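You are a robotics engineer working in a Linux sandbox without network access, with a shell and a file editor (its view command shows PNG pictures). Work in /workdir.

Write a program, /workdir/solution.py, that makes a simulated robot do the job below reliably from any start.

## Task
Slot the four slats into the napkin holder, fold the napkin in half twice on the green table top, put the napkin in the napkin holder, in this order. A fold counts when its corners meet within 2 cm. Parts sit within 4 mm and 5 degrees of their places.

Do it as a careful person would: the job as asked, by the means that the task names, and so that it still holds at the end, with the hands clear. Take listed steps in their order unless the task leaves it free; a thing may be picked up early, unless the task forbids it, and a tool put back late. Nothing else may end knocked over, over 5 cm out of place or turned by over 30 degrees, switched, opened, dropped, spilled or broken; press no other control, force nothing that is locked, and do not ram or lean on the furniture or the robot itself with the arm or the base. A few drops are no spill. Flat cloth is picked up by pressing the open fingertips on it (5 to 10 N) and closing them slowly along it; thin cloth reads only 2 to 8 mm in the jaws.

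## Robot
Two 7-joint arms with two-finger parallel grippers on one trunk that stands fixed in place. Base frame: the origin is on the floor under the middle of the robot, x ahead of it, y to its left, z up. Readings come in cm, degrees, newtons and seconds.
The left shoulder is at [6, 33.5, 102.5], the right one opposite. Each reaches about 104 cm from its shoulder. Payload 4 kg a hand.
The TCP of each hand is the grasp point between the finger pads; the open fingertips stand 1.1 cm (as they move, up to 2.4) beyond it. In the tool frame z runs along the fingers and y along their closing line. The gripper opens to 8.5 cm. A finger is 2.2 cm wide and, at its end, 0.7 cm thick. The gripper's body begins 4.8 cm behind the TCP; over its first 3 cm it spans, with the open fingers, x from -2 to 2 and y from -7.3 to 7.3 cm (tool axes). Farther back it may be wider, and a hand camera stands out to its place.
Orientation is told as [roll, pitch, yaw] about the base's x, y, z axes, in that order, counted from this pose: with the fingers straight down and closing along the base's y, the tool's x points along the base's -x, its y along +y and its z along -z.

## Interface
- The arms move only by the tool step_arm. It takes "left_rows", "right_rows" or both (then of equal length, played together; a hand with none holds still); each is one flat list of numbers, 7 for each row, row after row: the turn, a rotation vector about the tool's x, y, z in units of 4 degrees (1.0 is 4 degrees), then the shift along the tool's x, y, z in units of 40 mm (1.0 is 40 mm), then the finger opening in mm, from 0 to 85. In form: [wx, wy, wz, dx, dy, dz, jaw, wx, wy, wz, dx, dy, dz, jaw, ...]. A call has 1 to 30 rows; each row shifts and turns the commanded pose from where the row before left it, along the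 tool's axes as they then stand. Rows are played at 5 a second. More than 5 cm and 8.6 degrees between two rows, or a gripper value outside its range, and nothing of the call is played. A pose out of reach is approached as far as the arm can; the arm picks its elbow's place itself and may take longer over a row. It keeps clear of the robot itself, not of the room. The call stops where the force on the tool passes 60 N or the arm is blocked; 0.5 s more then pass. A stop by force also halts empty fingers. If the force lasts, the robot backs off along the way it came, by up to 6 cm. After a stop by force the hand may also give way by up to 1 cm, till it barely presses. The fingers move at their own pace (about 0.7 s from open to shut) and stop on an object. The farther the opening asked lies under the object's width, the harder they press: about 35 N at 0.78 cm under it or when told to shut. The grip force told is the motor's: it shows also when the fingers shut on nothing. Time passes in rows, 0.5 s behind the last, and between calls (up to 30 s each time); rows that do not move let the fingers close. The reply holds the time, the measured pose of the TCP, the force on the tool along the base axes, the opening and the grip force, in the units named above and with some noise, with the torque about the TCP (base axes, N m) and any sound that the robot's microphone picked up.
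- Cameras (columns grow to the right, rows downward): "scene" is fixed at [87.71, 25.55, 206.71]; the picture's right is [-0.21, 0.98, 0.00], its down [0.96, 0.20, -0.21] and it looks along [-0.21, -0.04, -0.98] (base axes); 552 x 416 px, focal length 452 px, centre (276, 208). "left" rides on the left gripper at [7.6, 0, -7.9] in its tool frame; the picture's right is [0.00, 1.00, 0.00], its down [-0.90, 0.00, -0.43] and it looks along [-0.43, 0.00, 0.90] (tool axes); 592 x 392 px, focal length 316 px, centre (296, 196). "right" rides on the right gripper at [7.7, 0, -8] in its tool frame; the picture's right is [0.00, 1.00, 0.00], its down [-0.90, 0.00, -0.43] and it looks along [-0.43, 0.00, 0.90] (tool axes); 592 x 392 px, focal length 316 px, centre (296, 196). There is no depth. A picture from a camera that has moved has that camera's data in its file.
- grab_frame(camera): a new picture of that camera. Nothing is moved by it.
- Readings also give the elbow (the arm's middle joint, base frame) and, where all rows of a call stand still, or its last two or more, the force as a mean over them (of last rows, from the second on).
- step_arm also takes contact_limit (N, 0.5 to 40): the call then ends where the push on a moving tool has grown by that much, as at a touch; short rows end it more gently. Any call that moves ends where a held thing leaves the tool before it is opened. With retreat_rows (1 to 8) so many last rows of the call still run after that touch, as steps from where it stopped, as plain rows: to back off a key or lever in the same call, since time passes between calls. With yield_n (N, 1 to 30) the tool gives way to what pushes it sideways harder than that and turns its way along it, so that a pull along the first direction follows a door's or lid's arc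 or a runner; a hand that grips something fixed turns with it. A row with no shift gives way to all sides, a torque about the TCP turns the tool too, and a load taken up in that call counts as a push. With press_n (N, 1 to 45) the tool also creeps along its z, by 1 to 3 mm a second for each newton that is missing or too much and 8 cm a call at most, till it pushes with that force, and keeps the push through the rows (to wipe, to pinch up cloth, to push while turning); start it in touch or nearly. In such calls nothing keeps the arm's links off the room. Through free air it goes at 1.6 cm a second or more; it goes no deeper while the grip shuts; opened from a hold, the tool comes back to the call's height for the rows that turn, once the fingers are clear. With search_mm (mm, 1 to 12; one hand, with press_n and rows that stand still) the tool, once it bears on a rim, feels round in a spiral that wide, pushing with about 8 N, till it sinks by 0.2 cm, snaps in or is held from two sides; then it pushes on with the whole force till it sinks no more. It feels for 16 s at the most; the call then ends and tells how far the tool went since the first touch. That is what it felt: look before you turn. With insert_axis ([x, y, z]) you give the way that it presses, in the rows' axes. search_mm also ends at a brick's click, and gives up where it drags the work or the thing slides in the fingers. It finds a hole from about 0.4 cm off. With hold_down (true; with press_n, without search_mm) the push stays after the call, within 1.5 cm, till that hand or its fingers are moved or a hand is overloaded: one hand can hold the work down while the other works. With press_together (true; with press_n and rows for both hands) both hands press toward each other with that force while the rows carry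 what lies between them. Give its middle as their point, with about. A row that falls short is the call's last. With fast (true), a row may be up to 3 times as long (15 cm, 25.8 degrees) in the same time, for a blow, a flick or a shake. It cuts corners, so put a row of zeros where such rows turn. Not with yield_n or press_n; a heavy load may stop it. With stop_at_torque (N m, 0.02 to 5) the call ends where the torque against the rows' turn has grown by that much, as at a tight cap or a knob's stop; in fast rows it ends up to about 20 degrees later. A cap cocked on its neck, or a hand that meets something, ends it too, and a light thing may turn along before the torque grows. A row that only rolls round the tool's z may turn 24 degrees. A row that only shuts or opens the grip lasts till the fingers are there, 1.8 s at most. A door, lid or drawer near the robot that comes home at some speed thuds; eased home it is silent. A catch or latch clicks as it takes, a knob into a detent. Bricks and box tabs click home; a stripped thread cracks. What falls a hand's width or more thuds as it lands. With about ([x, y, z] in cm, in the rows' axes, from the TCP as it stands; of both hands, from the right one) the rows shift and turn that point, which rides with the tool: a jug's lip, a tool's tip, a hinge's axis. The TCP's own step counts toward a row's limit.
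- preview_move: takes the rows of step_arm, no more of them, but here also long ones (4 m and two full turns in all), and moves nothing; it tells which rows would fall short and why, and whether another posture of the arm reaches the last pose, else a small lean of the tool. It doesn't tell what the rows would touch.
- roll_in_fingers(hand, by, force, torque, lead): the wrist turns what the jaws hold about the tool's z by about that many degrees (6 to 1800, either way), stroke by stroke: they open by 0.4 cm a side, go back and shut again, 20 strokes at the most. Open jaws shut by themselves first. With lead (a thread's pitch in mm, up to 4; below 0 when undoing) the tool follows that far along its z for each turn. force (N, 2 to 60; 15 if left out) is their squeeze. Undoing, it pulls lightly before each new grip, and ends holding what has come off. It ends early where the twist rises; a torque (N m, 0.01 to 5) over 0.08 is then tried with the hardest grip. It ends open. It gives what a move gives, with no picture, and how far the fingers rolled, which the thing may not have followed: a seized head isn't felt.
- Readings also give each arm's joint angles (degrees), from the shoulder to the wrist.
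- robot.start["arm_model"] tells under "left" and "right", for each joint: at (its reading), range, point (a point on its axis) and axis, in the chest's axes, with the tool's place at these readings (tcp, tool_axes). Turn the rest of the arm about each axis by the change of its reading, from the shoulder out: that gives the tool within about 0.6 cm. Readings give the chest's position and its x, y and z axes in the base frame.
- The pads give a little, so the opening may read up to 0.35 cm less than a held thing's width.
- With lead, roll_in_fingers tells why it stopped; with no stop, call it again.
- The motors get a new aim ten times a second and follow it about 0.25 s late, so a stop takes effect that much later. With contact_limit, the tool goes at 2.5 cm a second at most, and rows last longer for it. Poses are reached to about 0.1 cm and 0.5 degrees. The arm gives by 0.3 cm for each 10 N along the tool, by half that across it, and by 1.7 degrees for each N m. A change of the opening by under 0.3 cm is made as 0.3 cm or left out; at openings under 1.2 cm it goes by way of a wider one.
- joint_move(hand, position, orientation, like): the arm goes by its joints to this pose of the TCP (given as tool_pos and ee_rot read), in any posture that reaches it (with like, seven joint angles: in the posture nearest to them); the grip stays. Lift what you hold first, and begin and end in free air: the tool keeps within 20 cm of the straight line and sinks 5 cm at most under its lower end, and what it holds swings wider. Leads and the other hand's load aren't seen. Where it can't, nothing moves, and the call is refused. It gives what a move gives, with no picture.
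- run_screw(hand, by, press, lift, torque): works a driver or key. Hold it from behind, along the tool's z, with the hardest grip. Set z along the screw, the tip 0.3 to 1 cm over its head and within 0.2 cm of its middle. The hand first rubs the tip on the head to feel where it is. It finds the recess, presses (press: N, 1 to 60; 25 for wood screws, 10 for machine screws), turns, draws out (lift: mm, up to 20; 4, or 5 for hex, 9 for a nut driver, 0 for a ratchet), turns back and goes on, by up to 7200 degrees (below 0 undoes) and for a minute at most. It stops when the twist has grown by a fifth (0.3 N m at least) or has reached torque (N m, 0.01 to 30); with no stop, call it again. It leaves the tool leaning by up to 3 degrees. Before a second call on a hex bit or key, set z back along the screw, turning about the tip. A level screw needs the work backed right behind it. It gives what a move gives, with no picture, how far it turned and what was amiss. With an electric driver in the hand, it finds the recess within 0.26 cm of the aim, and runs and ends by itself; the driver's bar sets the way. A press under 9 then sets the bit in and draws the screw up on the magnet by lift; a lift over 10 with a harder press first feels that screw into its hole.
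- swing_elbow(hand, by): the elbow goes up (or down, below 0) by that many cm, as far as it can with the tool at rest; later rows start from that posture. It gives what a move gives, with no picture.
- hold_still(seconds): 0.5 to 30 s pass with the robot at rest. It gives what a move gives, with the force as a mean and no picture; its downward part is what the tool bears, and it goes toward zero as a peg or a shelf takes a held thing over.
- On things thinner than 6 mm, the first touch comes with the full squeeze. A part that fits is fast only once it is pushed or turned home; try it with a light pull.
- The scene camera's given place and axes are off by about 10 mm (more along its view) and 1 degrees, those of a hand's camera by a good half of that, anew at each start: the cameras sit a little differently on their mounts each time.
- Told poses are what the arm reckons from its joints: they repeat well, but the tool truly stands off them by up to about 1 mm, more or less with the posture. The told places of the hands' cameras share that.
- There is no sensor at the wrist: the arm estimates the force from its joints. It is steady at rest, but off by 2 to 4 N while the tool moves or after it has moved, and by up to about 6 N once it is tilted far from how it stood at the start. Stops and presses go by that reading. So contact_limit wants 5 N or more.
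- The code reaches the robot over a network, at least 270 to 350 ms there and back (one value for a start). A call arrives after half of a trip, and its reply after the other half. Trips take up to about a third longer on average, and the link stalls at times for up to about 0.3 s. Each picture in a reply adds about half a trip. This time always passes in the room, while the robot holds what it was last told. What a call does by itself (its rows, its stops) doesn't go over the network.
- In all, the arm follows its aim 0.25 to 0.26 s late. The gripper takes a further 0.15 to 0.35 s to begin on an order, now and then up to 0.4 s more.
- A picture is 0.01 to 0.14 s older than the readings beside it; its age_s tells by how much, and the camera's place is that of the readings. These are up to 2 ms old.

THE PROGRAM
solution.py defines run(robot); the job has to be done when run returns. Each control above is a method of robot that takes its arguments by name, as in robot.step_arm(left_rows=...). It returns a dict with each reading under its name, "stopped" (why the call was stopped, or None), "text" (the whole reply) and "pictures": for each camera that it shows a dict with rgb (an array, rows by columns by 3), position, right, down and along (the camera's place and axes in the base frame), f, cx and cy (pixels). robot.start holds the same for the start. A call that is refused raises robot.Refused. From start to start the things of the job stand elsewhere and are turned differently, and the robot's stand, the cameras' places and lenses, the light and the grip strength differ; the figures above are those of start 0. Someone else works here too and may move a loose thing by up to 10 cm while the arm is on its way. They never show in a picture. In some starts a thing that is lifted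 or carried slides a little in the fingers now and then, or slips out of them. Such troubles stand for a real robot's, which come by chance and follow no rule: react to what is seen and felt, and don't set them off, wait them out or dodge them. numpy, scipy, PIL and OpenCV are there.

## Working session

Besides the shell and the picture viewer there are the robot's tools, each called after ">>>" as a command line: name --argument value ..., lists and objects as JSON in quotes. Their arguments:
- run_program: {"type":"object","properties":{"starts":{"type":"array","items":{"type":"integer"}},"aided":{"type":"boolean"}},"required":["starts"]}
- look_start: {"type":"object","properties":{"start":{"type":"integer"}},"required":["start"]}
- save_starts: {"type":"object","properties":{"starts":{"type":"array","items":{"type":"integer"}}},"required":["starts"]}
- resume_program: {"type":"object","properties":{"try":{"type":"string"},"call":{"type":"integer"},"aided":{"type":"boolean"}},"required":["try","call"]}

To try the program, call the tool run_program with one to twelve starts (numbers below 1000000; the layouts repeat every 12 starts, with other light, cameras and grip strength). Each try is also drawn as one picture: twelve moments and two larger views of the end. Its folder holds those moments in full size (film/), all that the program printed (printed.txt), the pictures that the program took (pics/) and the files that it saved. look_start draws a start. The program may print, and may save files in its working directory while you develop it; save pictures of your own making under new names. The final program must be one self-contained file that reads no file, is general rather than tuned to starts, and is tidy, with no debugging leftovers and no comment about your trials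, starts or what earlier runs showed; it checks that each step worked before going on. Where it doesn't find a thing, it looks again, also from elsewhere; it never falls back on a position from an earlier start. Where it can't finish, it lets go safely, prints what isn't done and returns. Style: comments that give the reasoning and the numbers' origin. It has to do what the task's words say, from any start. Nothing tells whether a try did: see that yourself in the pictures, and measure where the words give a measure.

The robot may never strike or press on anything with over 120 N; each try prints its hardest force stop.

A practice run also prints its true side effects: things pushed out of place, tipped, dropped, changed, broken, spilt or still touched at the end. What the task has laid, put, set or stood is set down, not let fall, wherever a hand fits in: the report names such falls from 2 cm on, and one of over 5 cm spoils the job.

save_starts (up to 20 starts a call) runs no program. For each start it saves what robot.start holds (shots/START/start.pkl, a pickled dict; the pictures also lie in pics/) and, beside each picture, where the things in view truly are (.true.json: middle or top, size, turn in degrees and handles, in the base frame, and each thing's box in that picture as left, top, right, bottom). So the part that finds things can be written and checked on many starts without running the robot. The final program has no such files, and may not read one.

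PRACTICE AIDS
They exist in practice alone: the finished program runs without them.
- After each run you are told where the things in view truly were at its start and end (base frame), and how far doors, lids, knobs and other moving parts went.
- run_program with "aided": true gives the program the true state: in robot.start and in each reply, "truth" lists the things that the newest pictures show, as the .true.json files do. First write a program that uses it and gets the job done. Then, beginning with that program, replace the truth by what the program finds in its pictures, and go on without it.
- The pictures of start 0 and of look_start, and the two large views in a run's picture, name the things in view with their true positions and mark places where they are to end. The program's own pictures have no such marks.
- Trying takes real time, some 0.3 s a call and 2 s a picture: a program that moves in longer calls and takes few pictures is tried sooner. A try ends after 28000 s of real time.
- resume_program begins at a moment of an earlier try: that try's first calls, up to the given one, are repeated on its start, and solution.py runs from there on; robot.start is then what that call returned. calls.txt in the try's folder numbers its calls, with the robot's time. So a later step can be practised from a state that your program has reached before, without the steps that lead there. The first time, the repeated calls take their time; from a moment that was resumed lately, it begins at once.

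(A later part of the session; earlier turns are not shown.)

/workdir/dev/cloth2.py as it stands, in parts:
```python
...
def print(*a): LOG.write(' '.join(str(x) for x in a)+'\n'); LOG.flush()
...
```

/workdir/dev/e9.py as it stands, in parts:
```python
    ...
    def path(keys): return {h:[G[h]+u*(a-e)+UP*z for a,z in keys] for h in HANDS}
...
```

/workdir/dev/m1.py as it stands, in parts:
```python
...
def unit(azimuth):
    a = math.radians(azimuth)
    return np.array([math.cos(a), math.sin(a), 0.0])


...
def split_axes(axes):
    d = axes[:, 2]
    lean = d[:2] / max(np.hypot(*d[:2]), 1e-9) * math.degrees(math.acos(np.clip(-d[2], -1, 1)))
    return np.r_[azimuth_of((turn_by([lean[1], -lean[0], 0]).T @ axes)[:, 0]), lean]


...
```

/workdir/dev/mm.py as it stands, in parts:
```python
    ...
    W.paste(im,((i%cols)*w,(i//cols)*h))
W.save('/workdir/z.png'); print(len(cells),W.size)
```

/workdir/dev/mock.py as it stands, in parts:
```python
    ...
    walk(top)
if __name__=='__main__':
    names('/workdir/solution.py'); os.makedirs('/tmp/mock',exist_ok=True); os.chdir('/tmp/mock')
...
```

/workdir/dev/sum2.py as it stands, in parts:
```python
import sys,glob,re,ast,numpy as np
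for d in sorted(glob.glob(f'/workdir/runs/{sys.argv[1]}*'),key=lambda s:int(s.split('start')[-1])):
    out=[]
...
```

>>> run_program --starts '[12,14,15,16,19,21]' --aided true

```text
start 12: the program ran to its end; ended at 212 s after 131 calls; force stops 0; side effects: none; picture: runs/017_start12/film.png
truly, at the start (base frame, cm): napkin holder middle [66.6, -10.3, 76.1], turned -163.0 degrees; side slat middle [60.1, 56.7, 76.6], turned -126.0 degrees; side slat middle [62.8, 54.7, 76.6], turned -126.0 degrees; side slat middle [65.6, 52.7, 76.6], turned -126.0 degrees; side slat middle [68.3, 50.7, 76.6], turned -126.0 degrees; napkin middle [67.0, 25.1, 74.0], its own corners [[51.0, 42.4, 74.1], [50.0, 10.1, 74.1], [82.2, 8.5, 74.1], [83.2, 40.8, 74.1]], 100% lying open; green table top top [79.8, 25.0, 74.0], turned -90.0 degrees; napkin holder top [66.6, -10.3, 75.0], turned -163.0 degrees; slotted block middle [64.2, 53.7, 74.9], turned -126.0 degrees
truly, at the end (base frame, cm): napkin holder middle [66.5, -10.3, 76.1], turned -163.0 degrees; side slat middle [69.6, -20.3, 78.6], turned -163.0 degrees; side slat middle [76.5, -7.3, 77.0], turned 107.0 degrees; side slat middle [63.5, -0.3, 77.0], turned -163.0 degrees; side slat middle [56.5, -13.4, 77.0], turned 107.0 degrees; napkin middle [67.0, 25.1, 74.0], its own corners [[51.0, 42.4, 74.1], [50.0, 10.1, 74.1], [82.2, 8.5, 74.1], [83.2, 40.8, 74.1]], 100% lying open; green table top top [79.8, 25.0, 74.0], turned -90.0 degrees; napkin holder top [66.5, -10.3, 75.0], turned -163.0 degrees; blue cased muffin middle [48.3, -61.5, 77.1], turned -129.0 degrees; green cased muffin middle [56.3, -61.5, 77.1], turned 12.0 degrees; red cased muffin middle [48.3, -69.5, 77.1],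 turned 106.0 degrees; green cased muffin middle [64.3, -61.5, 77.1], turned -160.0 degrees; blue cased muffin middle [56.3, -69.5, 77.1], turned -113.0 degrees; muffin board middle [60.3, -69.5, 74.4], turned -90.0 degrees

start 14: the program ran to its end; ended at 221 s after 131 calls; force stops 0; side effects: none; picture: runs/017_start14/film.png
truly, at the start (base frame, cm): napkin holder middle [67.8, -7.5, 76.1], turned 89.0 degrees; side slat middle [63.6, 58.1, 76.6], turned -122.0 degrees; side slat middle [66.5, 56.3, 76.6], turned -122.0 degrees; side slat middle [69.4, 54.5, 76.6], turned -122.0 degrees; side slat middle [72.3, 52.7, 76.6], turned -122.0 degrees; napkin middle [76.3, 25.7, 74.0], its own corners [[60.7, 43.4, 74.1], [58.9, 11.1, 74.1], [91.1, 8.7, 74.1], [92.9, 41.0, 74.1]], 100% lying open; green table top top [79.8, 25.0, 74.0], turned -90.0 degrees; napkin holder top [67.8, -7.5, 75.0], turned 89.0 degrees; slotted block middle [68.0, 55.4, 74.9], turned -122.0 degrees
truly, at the end (base frame, cm): napkin holder middle [67.8, -7.2, 76.1], turned 89.0 degrees; side slat middle [78.2, -6.8, 78.6], turned -91.0 degrees; side slat middle [68.0, 3.3, 77.0], turned 179.0 degrees; side slat middle [67.7, -17.6, 77.0], turned 179.0 degrees; side slat middle [57.4, -7.2, 78.6], turned 89.0 degrees; napkin middle [76.3, 25.7, 74.0], its own corners [[60.7, 43.4, 74.1], [58.9, 11.1, 74.1], [91.1, 8.7, 74.1], [92.9, 41.0, 74.1]], 100% lying open; green table top top [79.8, 25.0, 74.0], turned -90.0 degrees; napkin holder top [67.8, -7.2, 75.0], turned 89.0 degrees; blue cased muffin middle [48.3, -61.5, 77.1], turned -129.0 degrees; green cased muffin middle [56.3, -61.5, 77.1], turned 12.0 degrees; red cased muffin middle [48.3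, -69.5, 77.1], turned 106.0 degrees; green cased muffin middle [64.3, -61.5, 77.1], turned -160.0 degrees; blue cased muffin middle [56.3, -69.5, 77.1], turned -113.0 degrees; muffin board middle [60.3, -69.5, 74.4], turned -90.0 degrees

start 15: the program ran to its end; ended at 234 s after 131 calls; force stops 0; side effects: none; picture: runs/017_start15/film.png
truly, at the start (base frame, cm): napkin holder middle [73.1, -8.2, 76.1], turned 153.0 degrees; side slat middle [64.3, 61.3, 76.6], turned -123.0 degrees; side slat middle [67.1, 59.5, 76.6], turned -123.0 degrees; side slat middle [70.0, 57.6, 76.6], turned -123.0 degrees; side slat middle [72.9, 55.8, 76.6], turned -123.0 degrees; napkin middle [70.3, 25.0, 74.0], its own corners [[53.8, 41.9, 74.1], [53.6, 9.5, 74.1], [85.9, 8.7, 74.1], [86.1, 41.0, 74.1]], 100% lying open; green table top top [79.8, 25.0, 74.0], turned -90.0 degrees; napkin holder top [73.1, -8.2, 75.0], turned 153.0 degrees; slotted block middle [68.6, 58.6, 74.9], turned -123.0 degrees
truly, at the end (base frame, cm): napkin holder middle [73.1, -8.1, 76.1], turned 153.0 degrees; side slat middle [77.8, 1.2, 77.0], turned 153.0 degrees; side slat middle [68.4, -17.5, 77.0], turned 153.0 degrees; side slat middle [60.5, 7.1, 74.5], turned 89.0 degrees; side slat middle [72.8, 55.8, 76.6], turned -123.0 degrees; napkin middle [70.3, 24.9, 74.0], its own corners [[53.8, 41.9, 74.1], [53.6, 9.5, 74.1], [85.9, 8.7, 74.1], [86.1, 41.0, 74.1]], 100% lying open; green table top top [79.8, 25.0, 74.0], turned -90.0 degrees; napkin holder top [73.1, -8.1, 75.0], turned 153.0 degrees; green cased muffin middle [56.3, -61.5, 77.1], turned 12.0 degrees; green cased muffin middle [64.3, -61.5, 77.1], turned -160.0 degrees; muffin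 board middle [60.3, -69.5, 74.4], turned -90.0 degrees

start 16: the program ran to its end; ended at 215 s after 131 calls; force stops 0; side effects: none; picture: runs/017_start16/film.png
truly, at the start (base frame, cm): napkin holder middle [71.3, -13.0, 76.1], turned -146.0 degrees; side slat middle [58.3, 53.5, 76.6], turned -100.0 degrees; side slat middle [61.7, 52.9, 76.6], turned -100.0 degrees; side slat middle [65.0, 52.3, 76.6], turned -100.0 degrees; side slat middle [68.4, 51.7, 76.6], turned -100.0 degrees; napkin middle [74.4, 24.7, 74.0], its own corners [[56.8, 40.4, 74.1], [58.9, 8.2, 74.1], [91.1, 9.6, 74.1], [89.1, 41.8, 74.1]], 100% lying open; green table top top [79.8, 25.0, 74.0], turned -90.0 degrees; napkin holder top [71.3, -13.0, 75.0], turned -146.0 degrees; slotted block middle [63.3, 52.6, 74.9], turned -100.0 degrees
truly, at the end (base frame, cm): napkin holder middle [71.3, -13.1, 76.1], turned -146.0 degrees; side slat middle [77.2, -21.7, 77.0], turned -146.0 degrees; side slat middle [79.9, -7.2, 77.0], turned 124.0 degrees; side slat middle [65.1, 53.4, 76.6], turned -100.0 degrees; side slat middle [68.3, 51.7, 76.6], turned -100.0 degrees; napkin middle [74.4, 24.7, 74.0], its own corners [[56.8, 40.4, 74.1], [58.9, 8.2, 74.1], [91.1, 9.6, 74.1], [89.1, 41.8, 74.1]], 100% lying open; green table top top [79.8, 25.0, 74.0], turned -90.0 degrees; napkin holder top [71.3, -13.1, 75.0], turned -146.0 degrees; blue cased muffin middle [48.3, -61.5, 77.1], turned -129.0 degrees; green cased muffin middle [56.3, -61.5, 77.1], turned 12.0 degrees; red cased muffin middle [48.3, -69.5, 77.1], turned 106.0 degrees; green cased muffin middle [64.3, -61.5, 77.1], turned -160.0 degrees; blue cased muffin middle [56.3, -69.5, 77.1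], turned -113.0 degrees; muffin board middle [60.3, -69.5, 74.4], turned -90.0 degrees

start 19: the program ran to its end; ended at 216 s after 131 calls; force stops 0; side effects: none; picture: runs/017_start19/film.png
truly, at the start (base frame, cm): napkin holder middle [74.7, -11.8, 76.1], turned 75.0 degrees; side slat middle [63.4, 54.6, 76.6], turned -97.0 degrees; side slat middle [66.8, 54.1, 76.6], turned -97.0 degrees; side slat middle [70.2, 53.7, 76.6], turned -97.0 degrees; side slat middle [73.5, 53.3, 76.6], turned -97.0 degrees; napkin middle [67.2, 26.1, 74.0], its own corners [[51.0, 43.3, 74.1], [50.3, 11.0, 74.1], [82.6, 9.7, 74.1], [83.2, 42.0, 74.1]], 100% lying open; green table top top [79.8, 25.0, 74.0], turned -90.0 degrees; napkin holder top [74.7, -11.8, 75.0], turned 75.0 degrees; slotted block middle [68.5, 53.9, 74.9], turned -97.0 degrees
truly, at the end (base frame, cm): napkin holder middle [74.5, -11.7, 76.1], turned 75.0 degrees; side slat middle [84.6, -14.3, 77.0], turned 75.0 degrees; side slat middle [77.2, -1.6, 77.0], turned 165.0 degrees; side slat middle [63.8, 29.6, 74.5], turned 127.0 degrees; side slat middle [73.6, 53.3, 76.6], turned -97.0 degrees; napkin middle [67.6, 25.9, 74.0], its own corners [[51.2, 42.9, 74.1], [51.3, 10.5, 74.1], [82.7, 9.6, 74.1], [83.5, 41.8, 74.1]], 100% lying open; green table top top [79.8, 25.0, 74.0], turned -90.0 degrees; napkin holder top [74.5, -11.7, 75.0], turned 75.0 degrees; blue cased muffin middle [48.3, -61.5, 77.1], turned -129.0 degrees; green cased muffin middle [56.3, -61.5, 77.1], turned 12.0 degrees; green cased muffin middle [64.3, -61.5, 77.1], turned -160.0 degrees; muffin board middle [60.3, -69.5, 74.4], turned -90.0 degrees

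start 21: the program ran to its end; ended at 232 s after 132 calls; force stops 0; side effects: none; picture: runs/017_start21/film.png
truly, at the start (base frame, cm): napkin holder middle [72.5, -11.8, 76.1], turned -162.0 degrees; side slat middle [57.9, 57.2, 76.6], turned -74.0 degrees; side slat middle [61.1, 58.1, 76.6], turned -74.0 degrees; side slat middle [64.4, 59.1, 76.6], turned -74.0 degrees; side slat middle [67.7, 60.0, 76.6], turned -74.0 degrees; napkin middle [70.3, 24.9, 74.0], its own corners [[53.8, 41.9, 74.1], [53.6, 9.5, 74.1], [85.9, 8.6, 74.1], [86.2, 41.0, 74.1]], 100% lying open; green table top top [79.8, 25.0, 74.0], turned -90.0 degrees; napkin holder top [72.5, -11.8, 75.0], turned -162.0 degrees; slotted block middle [62.8, 58.6, 74.9], turned -74.0 degrees
truly, at the end (base frame, cm): napkin holder middle [72.4, -11.8, 76.1], turned -162.0 degrees; side slat middle [75.5, -21.8, 78.6], turned 18.0 degrees; side slat middle [72.8, 17.2, 76.1], turned 178.0 degrees; side slat middle [69.3, -1.8, 77.0], turned -162.0 degrees; side slat middle [61.1, 6.3, 74.5], turned 163.0 degrees; napkin middle [70.3, 24.9, 74.0], its own corners [[53.8, 41.9, 74.1], [53.6, 9.5, 74.0], [85.9, 8.6, 74.1], [86.2, 41.0, 74.1]], 100% lying open; green table top top [79.8, 25.0, 74.0], turned -90.0 degrees; napkin holder top [72.4, -11.8, 75.0], turned -162.0 degrees; muffin board middle [60.3, -69.5, 74.4], turned -90.0 degrees
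```

```bash
cd /workdir; for s in 12 15 16 19 21; do echo "== $s"; grep -E "^slat|right tilt|>|dz|^lifted" runs/017_start$s/log.txt | cut -c1-150; done
```

```text
== 12
slat 0 slot 1 via 0 tilt 16 [54.0, -73.0]
lifted t 56.1 | l [60.93, 57.74, 86.19] [54.4, 9.4, 13.0] F[0.5, 0.8, -1.3] w0.87 g39.1
     > 66.2 stopped in row 6 (left hand): the force on the tool changed by as much as was asked; the commanded pose now lies on the row's line, as far
   dz [0.11, -0.04, 2.63]
  right tilt 16 [-73.0, 17.0]
lifted t 88.6 | r [56.86, -14.58, 86.58] [-72.9, 4.7, -15.2] F[-1.2, 1.6, -1.0] w0.92 g39.0
     > 98.9 stopped in row 9 (right hand): the force on the tool changed by as much as was asked; the commanded pose now lies on the row's line, as fa
   dz [0.01, 0.1, -0.02]
slat 1 slot 2 via None tilt 28 [54.0, 287.0]
lifted t 123.9 | l [62.95, 54.8, 86.17] [54.1, 16.1, 22.8] F[-0.3, 1.3, -1.6] w0.87 g38.7
   dz [-0.02, -0.1, -0.03]
slat 2 slot 3 via None tilt 16 [54.0, 377.0]
lifted t 159.3 | l [66.28, 53.87, 86.12] [54.1, 9.1, 12.9] F[0.3, 1.4, -1.5] w0.87 g39.0
     > 169.5 stopped in row 10 (left hand): the force on the tool changed by as much as was asked; the commanded pose now lies on the row's line, as f
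   dz [0.04, -0.13, 0.24]
slat 3 slot 0 via None tilt 16 [54.0, -73.0]
lifted t 190.8 | l [69.04, 51.75, 86.09] [54.0, 9.3, 12.9] F[0.9, 0.3, -0.7] w0.87 g38.7
     > 202.4 stopped in row 10 (left hand): the force on the tool changed by as much as was asked; the commanded pose now lies on the row's line, as f
   dz [0.19, -0.02, 0.17]
== 15
slat 0 slot 2 via 0 tilt 16 [57.0, 243.0]
     > 59.2 stopped in row 6 (left hand): the held thing left the tool; the commanded pose is now the measured one
lifted t 59.2 | l [65.05, 62.47, 86.18] [57.1, 8.4, 13.4] F[-1.8, -0.6, 0.6] w0.0 g23.2
   dz [0.02, -0.0, -0.56]
  right tilt 26 [423.0, 423.0]
lifted t 101.0 | r [63.92, -2.97, 86.46] [63.1, 11.8, 23.0] F[-0.2, 1.0, -1.2] w0.0 g22.3
   dz [0.01, 0.03, -0.55]
slat 1 slot 3 via None tilt 18 [57.0, 693.0]
lifted t 138.0 | l [65.58, 63.3, 86.2] [56.9, 9.5, 14.9] F[-2.7, -2.3, 0.0] w0.87 g29.2
     > 149.4 stopped in row 10 (left hand): the force on the tool changed by as much as was asked; the commanded pose now lies on the row's line, as f
   dz [0.03, -0.06, 0.1]
slat 2 slot 1 via None tilt 20 [57.0, 333.0]
lifted t 171.6 | l [67.65, 60.5, 86.15] [57.0, 11.0, 16.7] F[-2.8, -2.5, 0.1] w0.87 g29.4
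   dz [0.09, 0.02, 0.08]
slat 3 slot 0 via None tilt 16 [57.0, 243.0]
lifted t 210.0 | l [70.74, 58.73, 86.01] [57.0, 8.7, 13.2] F[-1.1, -0.9, 0.2] w0.87 g28.8
     > 216.6 stopped in row 25 (left hand): the held thing left the tool; the commanded pose is now the measured one
   dz [-0.02, 0.03, -0.53]
== 16
slat 0 slot 1 via 0 tilt 16 [80.0, -56.0]
lifted t 60.1 | l [58.48, 54.73, 86.14] [79.7, 3.2, 15.8] F[2.4, -3.1, -1.2] w0.87 g34.6
     > 71.7 stopped in row 10 (left hand): the force on the tool changed by as much as was asked; the commanded pose now lies on the row's line, as fa
   dz [0.07, 0.01, 0.03]
  right tilt 16 [-56.0, 34.0]
lifted t 93.8 | r [63.3, -19.95, 86.51] [-56.0, 8.8, -13.6] F[2.2, 1.1, -3.2] w0.87 g34.4
   dz [0.04, 0.02, -0.04]
slat 1 slot 2 via None tilt 30 [80.0, 304.0]
lifted t 129.0 | l [61.61, 52.83, 86.11] [80.0, 4.8, 29.5] F[4.3, -2.3, -1.6] w0.87 g34.7
     > 141.2 stopped in row 10 (left hand): the force on the tool changed by as much as was asked; the commanded pose now lies on the row's line, as f
   dz [-0.1, -0.08, 0.08]
slat 2 slot 3 via None tilt 16 [80.0, 394.0]
     > 164.1 stopped in row 6 (left hand): the held thing left the tool; the commanded pose is now the measured one
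lifted t 164.1 | l [65.12, 53.65, 85.61] [79.7, 2.9, 15.4] F[4.4, -3.2, -1.6] w0.0 g27.8
   dz [0.07, -0.01, -0.47]
slat 3 slot 0 via None tilt 16 [80.0, -56.0]
     > 195.1 stopped in row 6 (left hand): the held thing left the tool; the commanded pose is now the measured one
lifted t 195.1 | l [65.15, 54.06, 86.13] [79.9, 3.1, 15.8] F[2.8, -3.1, -2.0] w0.0 g27.4
   dz [0.04, -0.03, -0.44]
== 19
slat 0 slot 3 via 1 tilt 16 [83.0, 255.0]
lifted t 58.8 | l [63.53, 55.91, 86.17] [82.5, 2.0, 15.8] F[1.1, 1.4, 0.7] w0.88 g29.8
   dz [0.05, -0.02, 0.0]
  right tilt 48 [435.0, 435.0]
lifted t 98.0 | r [63.52, -12.48, 86.34] [75.4, 12.2, 46.3] F[1.4, -0.5, 0.1] w0.88 g29.7
   dz [-0.05, 0.04, 0.03]
slat 1 slot 0 via None tilt 18 [83.0, 345.0]
lifted t 132.7 | l [66.94, 55.27, 86.17] [83.3, 2.3, 18.2] F[0.1, 4.0, -1.2] w0.88 g30.2
   dz [-0.05, -0.08, -0.1]
slat 2 slot 2 via None tilt 32 [83.0, 345.0]
lifted t 164.0 | l [70.11, 53.43, 86.09] [83.2, 3.8, 31.5] F[1.2, 3.3, -0.5] w0.88 g29.1
     > 167.7 stopped in row 12 (left hand): the held thing left the tool; the commanded pose is now the measured one
   dz [0.04, 0.04, -0.61]
slat 3 slot 1 via None tilt 16 [35.0, 255.0]
lifted t 195.3 | l [72.62, 14.18, 84.0] [34.9, 12.9, 9.1] F[1.0, 2.4, -0.6] w0.0 g24.9
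   dz [0.1, 0.09, -0.52]
== 21
slat 0 slot 1 via 0 tilt 16 [106.0, -72.0]
lifted t 60.2 | l [57.52, 58.44, 86.13] [106.0, -4.5, 15.6] F[-0.8, -0.7, -1.1] w0.89 g20.0
     > 72.2 stopped in row 7 (left hand): the force on the tool changed by as much as was asked; the commanded pose now lies on the row's line, as far
   dz [0.1, 0.04, 2.1]
  right tilt 16 [108.0, 18.0]
lifted t 98.9 | r [62.01, -13.73, 86.52] [108.2, -5.0, 15.1] F[-0.6, -1.4, -2.7] w0.92 g20.1
   dz [0.07, 0.04, -0.01]
slat 1 slot 2 via None tilt 42 [106.0, 288.0]
lifted t 135.4 | l [61.76, 56.09, 86.05] [106.3, -11.9, 40.4] F[0.3, 1.0, -0.8] w0.89 g19.7
     > 141.2 stopped in row 22 (left hand): the held thing left the tool; the commanded pose is now the measured one
   dz [-0.1, 0.03, -0.49]
slat 2 slot 3 via None tilt 16 [106.0, 378.0]
lifted t 175.3 | l [64.04, 60.25, 86.14] [105.9, -4.3, 15.5] F[-0.3, -0.4, -1.2] w0.89 g20.3
     > 187.6 stopped in row 9 (left hand): the force on the tool changed by as much as was asked; the commanded pose now lies on the row's line, as fa
   dz [0.09, -0.06, 0.04]
slat 3 slot 0 via None tilt 16 [106.0, -72.0]
lifted t 209.5 | l [67.21, 61.26, 86.13] [105.6, -4.6, 15.7] F[-0.4, 0.3, -1.3] w0.89 g20.0
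     > 214.8 stopped in row 21 (left hand): the held thing left the tool; the commanded pose is now the measured one
   dz [0.02, -0.02, -0.48]
```

```bash
cd /workdir; cat > dev/sh.py <<'EOF'
import sys,glob,pickle,re,cv2,numpy as np
def load(d):
    S=pickle.load(open(d+'/shots.pkl','rb'))
    for s in S: s['pic']['rgb']=cv2.imdecode(s['pic']['rgb'],1)
    return S
def montage(ims,cols,sc=1,out='/workdir/z.png'):
    ims=[cv2.resize(i,None,fx=sc,fy=sc,interpolation=cv2.INTER_AREA if sc<1 else cv2.INTER_CUBIC) for i in ims]
    h=max(i.shape[0] for i in ims); w=max(i.shape[1] for i in ims); W=np.zeros((h*-(-len(ims)//cols),w*cols,3),np.uint8)
    for k,i in enumerate(ims): W[k//cols*h:k//cols*h+i.shape[0],k%cols*w:k%cols*w+i.shape[1]]=i
    cv2.imwrite(out,W[...,::-1]); print(len(ims),W.shape)
def label(im,t):
    im=im.copy(); cv2.putText(im,t,(3,16),0,.55,(0,0,0),3); cv2.putText(im,t,(3,16),0,.55,(255,255,0),1); return im
if __name__=='__main__':
    # sh.py runglob tagregex camletters cols scale [first:last] [crop]
    ims=[]
    for d in sorted(glob.glob('/workdir/runs/'+sys.argv[1])):
        L=[(i,s) for i,s in enumerate(load(d)) if re.fullmatch(sys.argv[2],s['tag']) and s['cam'][0] in sys.argv[3]]
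        if len(sys.argv)>6: L=L[slice(*[int(x) if x else None for x in sys.argv[6].split(':')])]
        for i,s in L:
            im=s['pic']['rgb']
            if len(sys.argv)>7: l,t,r,b=map(int,sys.argv[7:11]); im=im[t:b,l:r]
            ims.append(label(im,f"{d.split('start')[-1]} {i} {s['tag']}"))
    montage(ims,int(sys.argv[4]),float(sys.argv[5]))
EOF
python3 dev/sh.py '017_start12' 'rack|over|near|gripped|lifted|hover|low|done' lr 3 0.9 0:9
python3 - <<'EOF'
from PIL import Image
a=Image.open('/workdir/runs/002_start0/pics/012_right.png').crop((255,40,365,150)).resize((770,770),Image.BICUBIC)
b=Image.open('/workdir/runs/002_start0/pics/015_right.png').crop((235,0,345,110)).resize((770,770),Image.BICUBIC)
W=Image.new('RGB',(1540,770)); W.paste(a,(0,0)); W.paste(b,(770,0)); W.save('/workdir/z2.png')
EOF
```

```text
9 (1059, 1599, 3)
```

View /workdir/z.png

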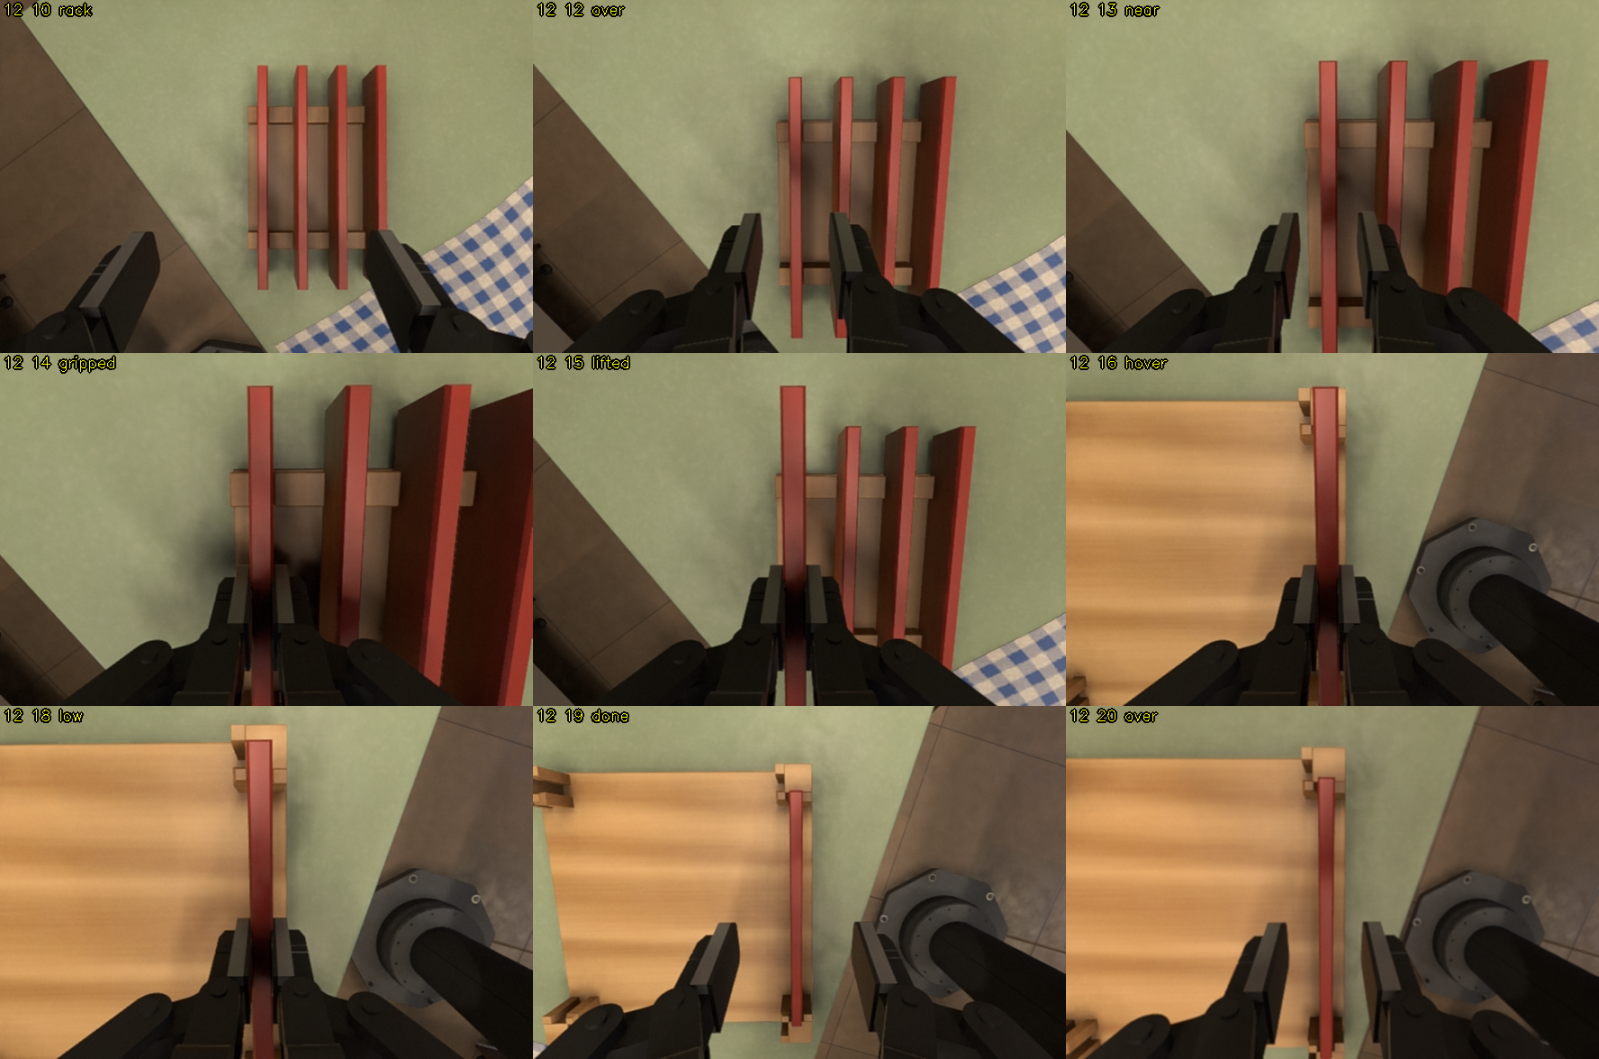

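View /workdir/z2.png

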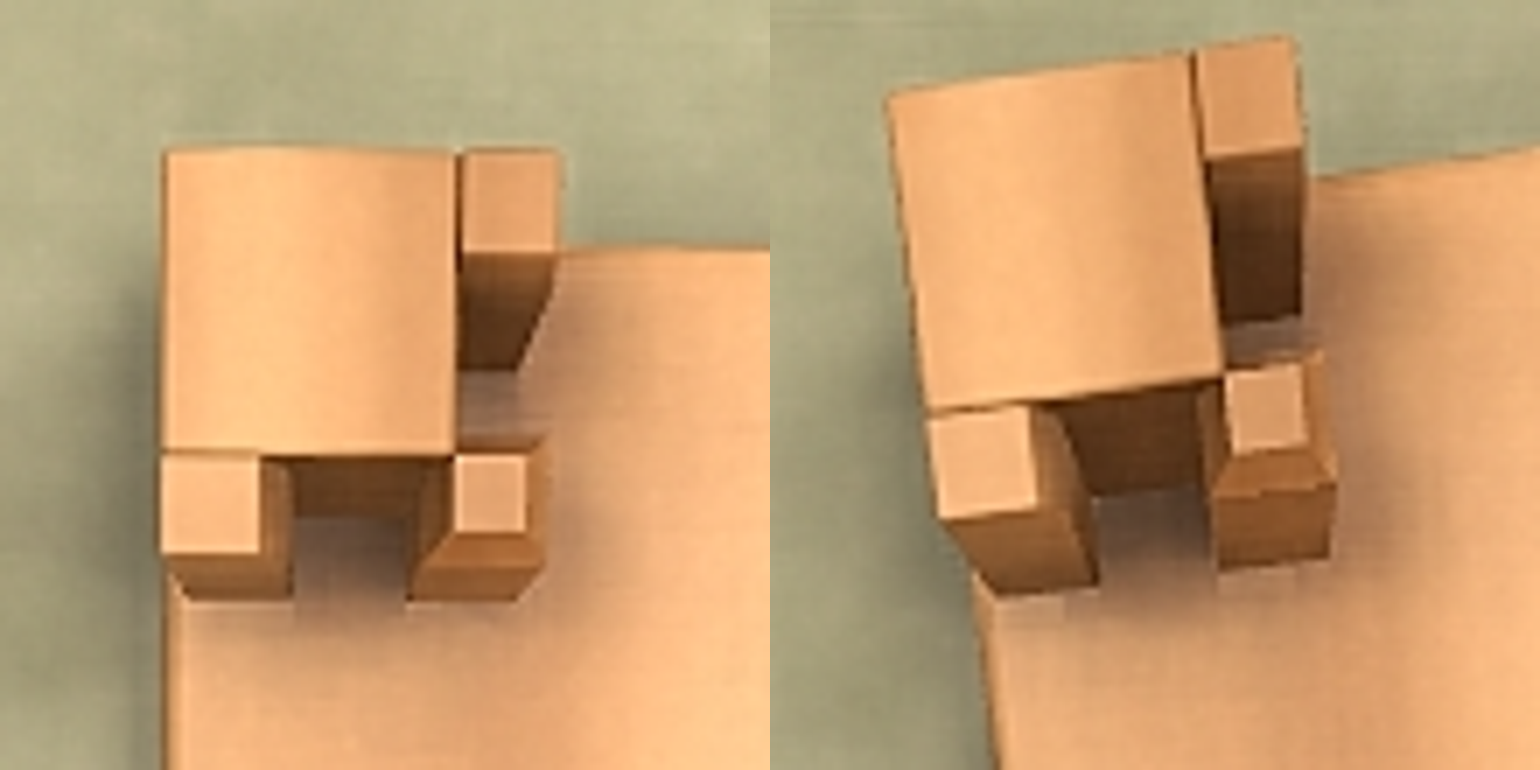

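```bash
cd /workdir; for s in 12 14 21; do echo "== $s"; grep -E "^slat|>|dz|^in |^over|truth (after|hover)" runs/017_start$s/log.txt | cut -c1-230 | head -16; done; python3 dev/sh.py '017_start[12][5619]' 'after' s 4 0.72
```

```text
== 12
slat 0 slot 1 via 0 tilt 16 [54.0, -73.0]
over t 61.4 | l [56.69, -14.66, 85.96] [-72.8, 4.8, -15.5] F[0.9, 0.5, 0.6] w0.87 g39.0
   truth hover [66.6, -10.3, 76.1] -163.0 [([56.3, -13.5, 83.0], 107.0, 4), ([62.8, 54.7, 76.6], -126.0, 0), ([65.6, 52.7, 76.6], -126.0, 0), ([68.3, 50.7, 76.6], -126.0, 0)]
     > 66.2 stopped in row 6 (left hand): the force on the tool changed by as much as was asked; the commanded pose now lies on the row's line, as far along as the tool got
in t 66.2 | l [57.01, -14.71, 82.16] [-73.2, 4.9, -15.6] F[0.9, -0.1, 1.0] w0.87 g38.5
   dz [0.11, -0.04, 2.63]
over t 92.9 | r [71.01, -19.97, 85.97] [17.2, 15.2, 4.4] F[-0.6, 0.4, 0.5] w0.87 g38.6
   truth hover [66.5, -10.3, 76.1] -163.0 [([69.7, -20.4, 85.1], -163.0, 9), ([62.8, 54.7, 76.6], -126.0, 0), ([65.6, 52.7, 76.6], -126.0, 0), ([68.3, 50.7, 76.6], -126.0, 0)]
     > 98.9 stopped in row 9 (right hand): the force on the tool changed by as much as was asked; the commanded pose now lies on the row's line, as far along as the tool got
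in t 98.9 | r [70.88, -19.9, 79.51] [17.0, 15.3, 4.9] F[-1.3, 1.8, 1.0] w0.92 g38.6
   dz [0.01, 0.1, -0.02]
   truth after [66.5, -10.3, 76.1] -163.0 [([69.6, -20.4, 78.6], -163.0, 10), ([62.8, 54.7, 76.6], -126.0, 0), ([65.6, 52.7, 76.6], -126.0, 0), ([68.3, 50.7, 76.6], -126.0, 0)]
slat 1 slot 2 via None tilt 28 [54.0, 287.0]
over t 130.1 | l [76.55, -7.46, 86.03] [-73.1, 8.3, -26.8] F[0.5, -2.0, -0.2] w0.87 g38.9
   truth hover [66.5, -10.3, 76.1] -163.0 [([69.6, -20.4, 78.6], -163.0, 10), ([76.5, -7.3, 83.5], 107.0, 0), ([65.5, 52.7, 76.6], -126.0, 0), ([68.3, 50.7, 76.6], -126.0, 0)]
in t 135.6 | l [76.63, -7.52, 79.52] [-73.1, 8.2, -26.8] F[-1.6, -1.0, 4.4] w0.87 g39.0
== 14
slat 0 slot 3 via 0 tilt 16 [58.0, 359.0]
over t 62.9 | l [69.46, 3.05, 85.77] [-1.0, 16.1, 0.2] F[0.0, -1.1, -2.1] w0.86 g33.6
   truth hover [67.8, -7.5, 76.1] 89.0 [([68.1, 3.0, 83.2], 179.0, 1), ([66.5, 56.3, 76.6], -122.0, 0), ([69.4, 54.5, 76.6], -122.0, 0), ([72.3, 52.7, 76.6], -122.0, 0)]
     > 69.2 stopped in row 9 (left hand): the force on the tool changed by as much as was asked; the commanded pose now lies on the row's line, as far along as the tool got
in t 69.2 | l [69.35, 2.92, 79.57] [-0.9, 16.0, -0.5] F[-1.1, -1.5, 1.2] w0.86 g33.9
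   dz [0.02, -0.1, 0.04]
over t 99.1 | r [78.28, -8.98, 85.87] [89.1, 1.0, 38.0] F[-2.7, -0.3, 1.1] w0.86 g33.3
   truth hover [67.8, -7.2, 76.1] 89.0 [([78.4, -7.5, 83.4], -91.0, 1), ([66.5, 56.3, 76.6], -122.0, 0), ([69.4, 54.5, 76.6], -122.0, 0), ([72.3, 52.7, 76.6], -122.0, 0)]
     > 104.1 stopped in row 5 (right hand): the force on the tool changed by as much as was asked; the commanded pose now lies on the row's line, as far along as the tool got
in t 104.1 | r [78.33, -8.67, 82.6] [89.0, 0.6, 38.5] F[-3.4, 2.2, 1.1] w0.86 g33.8
   dz [0.0, -0.0, 3.12]
   truth after [67.8, -7.2, 76.1] 89.0 [([78.2, -6.9, 78.6], -91.0, 10), ([66.5, 56.3, 76.6], -122.0, 0), ([69.4, 54.5, 76.6], -122.0, 0), ([72.3, 52.7, 76.6], -122.0, 0)]
slat 1 slot 0 via None tilt 16 [58.0, 359.0]
over t 137.2 | l [69.13, 3.26, 85.8] [-1.3, 16.2, -0.4] F[1.4, 0.7, -1.0] w0.86 g33.8
   truth hover [67.8, -7.2, 76.1] 89.0 [([78.2, -6.9, 78.6], -91.0, 10), ([67.8, 3.4, 83.3], 179.0, 0), ([69.4, 54.5, 76.6], -122.0, 0), ([72.2, 52.7, 76.6], -122.0, 0)]
     > 143.5 stopped in row 10 (left hand): the force on the tool changed by as much as was asked; the commanded pose now lies on the row's line, as far along as the tool got
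== 21
slat 0 slot 1 via 0 tilt 16 [106.0, -72.0]
over t 66.9 | l [63.04, -16.37, 86.11] [-72.0, 5.1, -15.4] F[-0.2, -0.9, -1.6] w0.89 g19.4
   truth hover [72.5, -11.8, 76.1] -162.0 [([62.6, -15.3, 83.2], 108.0, 3), ([61.1, 58.1, 76.6], -74.0, 0), ([64.4, 59.1, 76.6], -74.0, 0), ([67.7, 60.0, 76.6], -74.0, 0)]
     > 72.2 stopped in row 7 (left hand): the force on the tool changed by as much as was asked; the commanded pose now lies on the row's line, as far along as the tool got
in t 72.2 | l [62.98, -16.3, 81.63] [-72.2, 5.3, -15.3] F[-0.5, 0.4, 1.4] w0.92 g20.4
   dz [0.1, 0.04, 2.1]
over t 103.3 | r [77.06, -21.5, 85.9] [18.0, 15.3, 4.9] F[-0.3, 0.1, -2.7] w0.89 g20.0
   truth hover [72.4, -11.8, 76.1] -162.0 [([75.5, -21.9, 85.0], 18.0, 10), ([61.1, 58.1, 76.6], -74.0, 0), ([64.4, 59.1, 76.6], -74.0, 0), ([67.7, 60.0, 76.6], -74.0, 0)]
in t 109.2 | r [77.01, -21.38, 79.52] [18.2, 15.4, 5.0] F[-3.4, -0.7, 4.0] w0.89 g20.1
   dz [0.07, 0.04, -0.01]
   truth after [72.4, -11.8, 76.1] -162.0 [([75.5, -21.8, 78.6], 18.0, 10), ([61.1, 58.1, 76.6], -74.0, 0), ([64.4, 59.1, 76.6], -74.0, 0), ([67.7, 60.0, 76.6], -74.0, 0)]
slat 1 slot 2 via None tilt 42 [106.0, 288.0]
     > 141.2 stopped in row 22 (left hand): the held thing left the tool; the commanded pose is now the measured one
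over t 141.2 | l [74.92, 14.7, 85.99] [-11.6, 4.4, -12.6] F[-0.6, -0.1, -0.2] w0.0 g15.8
   truth hover [72.4, -11.8, 76.1] -162.0 [([75.5, -21.8, 78.6], 18.0, 10), ([72.8, 17.2, 76.1], 178.0, 0), ([64.4, 59.0, 76.6], -74.0, 0), ([67.6, 59.9, 76.6], -74.0, 0)]
in t 149.0 | l [81.69, -6.52, 78.94] [-71.9, 12.6, -40.0] F[-0.3, -1.0, -0.9] w0.0 g16.1
16 (1200, 1588, 3)
```

View /workdir/z.png

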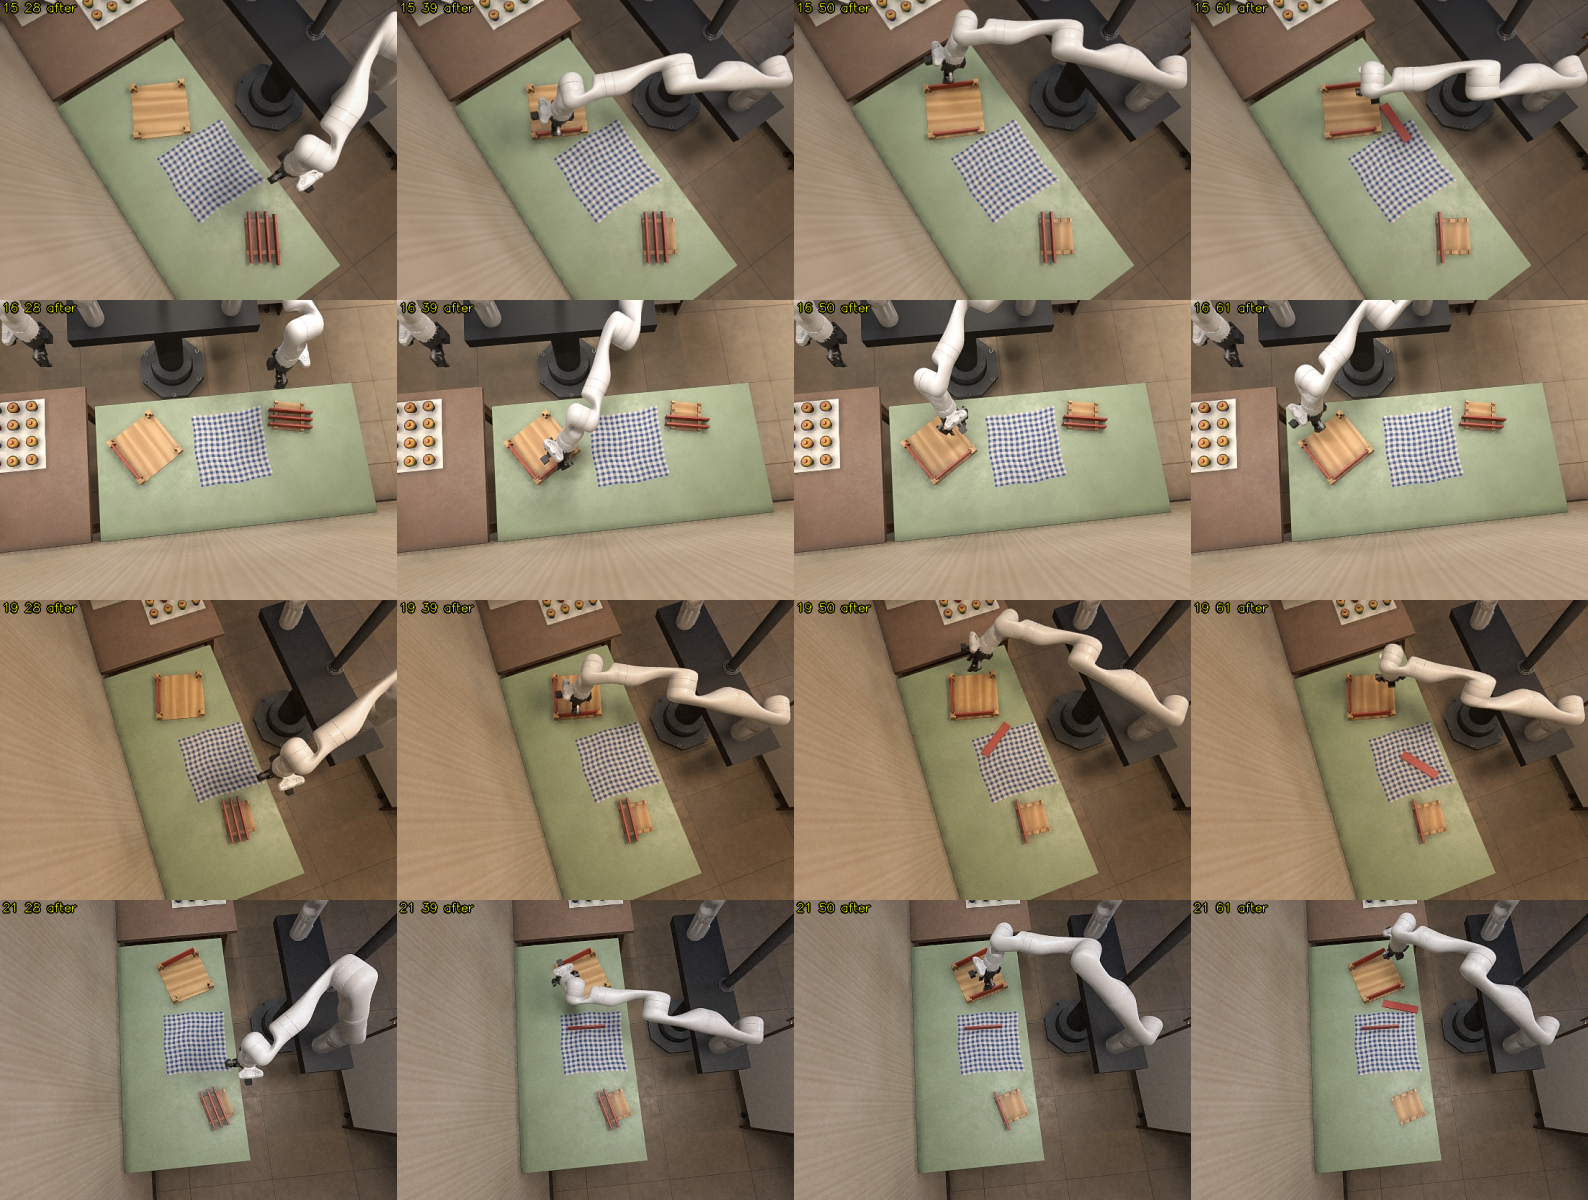

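```bash
cd /workdir; cat > /tmp/a.py <<'EOF'
import sys; sys.path.insert(0,'/workdir/dev')
from sh import *; from m1 import *
for d in sorted(glob.glob('/workdir/runs/017*')):
    S=load(d); print(d[-2:],end=': ')
    for s in S:
        if s['cam']!='scene' and s['tag'] in('gripped','lifted','hover','low'):
            p,R,w=s['pose'][s['cam']]
            if w<.5: 
                if s['tag']=='low': print('X',end='\n    ')
                continue
            sl=[t for t in s['truth'] if t['name']=='side slat']
            if not sl: print('?',end=' '); continue
            t=min(sl,key=lambda t:np.linalg.norm(np.array(t['centre'])-p)); u=unit(split_axes(R)[0]); v=np.array(t['centre'])-p
            print(f"{s['tag'][:3]} {v@u:.1f},{v[2]:.1f},{t['tilt']}",end=' | ' if s['tag']!='low' else '\n    ')
    print()
EOF
python3 /tmp/a.py
```

```text
12: gri -1.3,-2.5,0 | lif -1.3,-2.5,0 | hov -1.3,-3.0,4 | low -1.2,-2.9,3
    gri -1.4,-0.9,10 | lif -1.3,-1.0,10 | hov -1.4,-0.9,9 | low -1.4,-0.9,10
    gri -0.1,-2.5,0 | lif -0.2,-2.6,0 | hov -0.2,-2.5,0 | low -0.2,-2.5,0
    gri -1.2,-2.6,0 | lif -1.2,-2.6,1 | hov -1.2,-2.8,3 | low -1.2,-2.9,3
    gri -1.4,-2.5,0 | lif -1.3,-2.6,1 | hov -1.3,-2.7,2 | low -1.3,-2.7,2
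    
14: gri -1.3,-2.6,0 | lif -1.3,-2.6,0 | hov -1.4,-2.6,1 | low -1.2,-2.5,0
    gri 1.4,-2.5,1 | lif 1.4,-2.5,0 | hov 1.5,-2.6,1 | low 1.5,-2.6,0
    gri -1.3,-2.4,0 | lif -1.3,-2.4,1 | hov -1.3,-2.5,0 | low -1.3,-2.5,0
    gri -0.6,-2.6,0 | lif -0.5,-2.6,1 | hov -0.6,-2.5,0 | low -0.5,-2.6,1
    gri -1.4,-2.6,0 | lif -1.3,-2.7,1 | hov -1.3,-3.1,5 | low -1.3,-3.1,4
    
15: gri -1.4,-2.5,0 | X
    X
    gri -1.2,-2.5,0 | lif -1.2,-2.7,1 | hov -1.3,-2.6,2 | low -1.2,-2.7,2
    gri -1.0,-2.6,0 | lif -1.1,-2.7,0 | hov -1.0,-2.5,0 | low -1.0,-2.6,0
    gri -1.3,-2.6,0 | lif -1.4,-2.5,1 | X
    
16: gri -1.3,-2.6,0 | lif -1.2,-2.5,1 | hov -1.3,-2.5,1 | low -1.4,-2.6,0
    gri -1.3,-2.5,0 | lif -1.2,-2.5,0 | hov -1.2,-2.5,1 | low -1.3,-2.5,0
    gri 0.0,-2.6,0 | lif -0.0,-2.6,0 | hov -0.1,-2.6,0 | low -0.0,-2.6,0
    gri -1.4,-2.5,0 | X
    gri -1.3,-2.5,1 | X
    
19: gri -1.3,-2.5,0 | lif -1.4,-2.6,0 | hov -1.5,-2.6,0 | low -1.5,-2.5,1
    gri 3.7,-2.4,0 | lif 3.7,-2.3,0 | hov 3.7,-2.3,0 | low 3.7,-2.4,0
    gri -1.1,-2.4,0 | lif -1.2,-2.5,1 | hov -1.1,-2.6,0 | low -1.2,-2.5,0
    gri 0.3,-2.6,0 | lif 0.3,-2.6,0 | X
    X
    
21: gri -1.3,-2.6,0 | lif -1.3,-2.5,1 | hov -1.2,-2.9,3 | low -1.2,-2.8,3
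    gri -1.6,-1.0,10 | lif -1.5,-1.0,10 | hov -1.6,-0.8,10 | low -1.7,-0.9,10
    gri 2.1,-2.5,0 | lif 2.2,-2.5,0 | X
    gri -1.3,-2.6,0 | lif -1.3,-2.5,0 | hov -1.3,-2.7,0 | low -1.3,-2.6,0
    gri -1.3,-2.5,0 | lif -1.4,-2.6,1 | X
    
```

```bash
cd /workdir; grep -l "held thing left" runs/0{0*,1[0-5]}*/log.txt runs/0{0*,1[0-5]}*/printed.txt 2>/dev/null | tr '\n' ' '; echo; for f in runs/01[45]*/log.txt; do grep -B2 "held thing left" $f | cut -c1-140; done | head -20; python3 dev/sh.py '017_start1[56]' 'gripped|lifted' l 4 0.66 0:6
```

```text
runs/008_start3/log.txt runs/010_start0/log.txt runs/010_start4/log.txt runs/011_start4/log.txt runs/015_start3/log.txt runs/003_start5/printed.txt runs/005_start9/printed.txt 
closed t 69.9 | r [48.14, 39.63, 76.44] [-81.4, 43.2, 22.3] F[0.0, 0.8, 0.6] w0.08 g36.4
   napkin f2got [[49.8, 43.7, 71.0], [48.6, 12.0, 69.0], [49.7, 11.4, 67.7], [49.6, 43.3, 70.6]] top 77.2 open 0.37 D [0.6, 1.8, 31.4, 31.8,
     > 75.1 stopped in row 20 (right hand): the held thing left the tool; the commanded pose is now the measured one
12 (777, 1564, 3)
```

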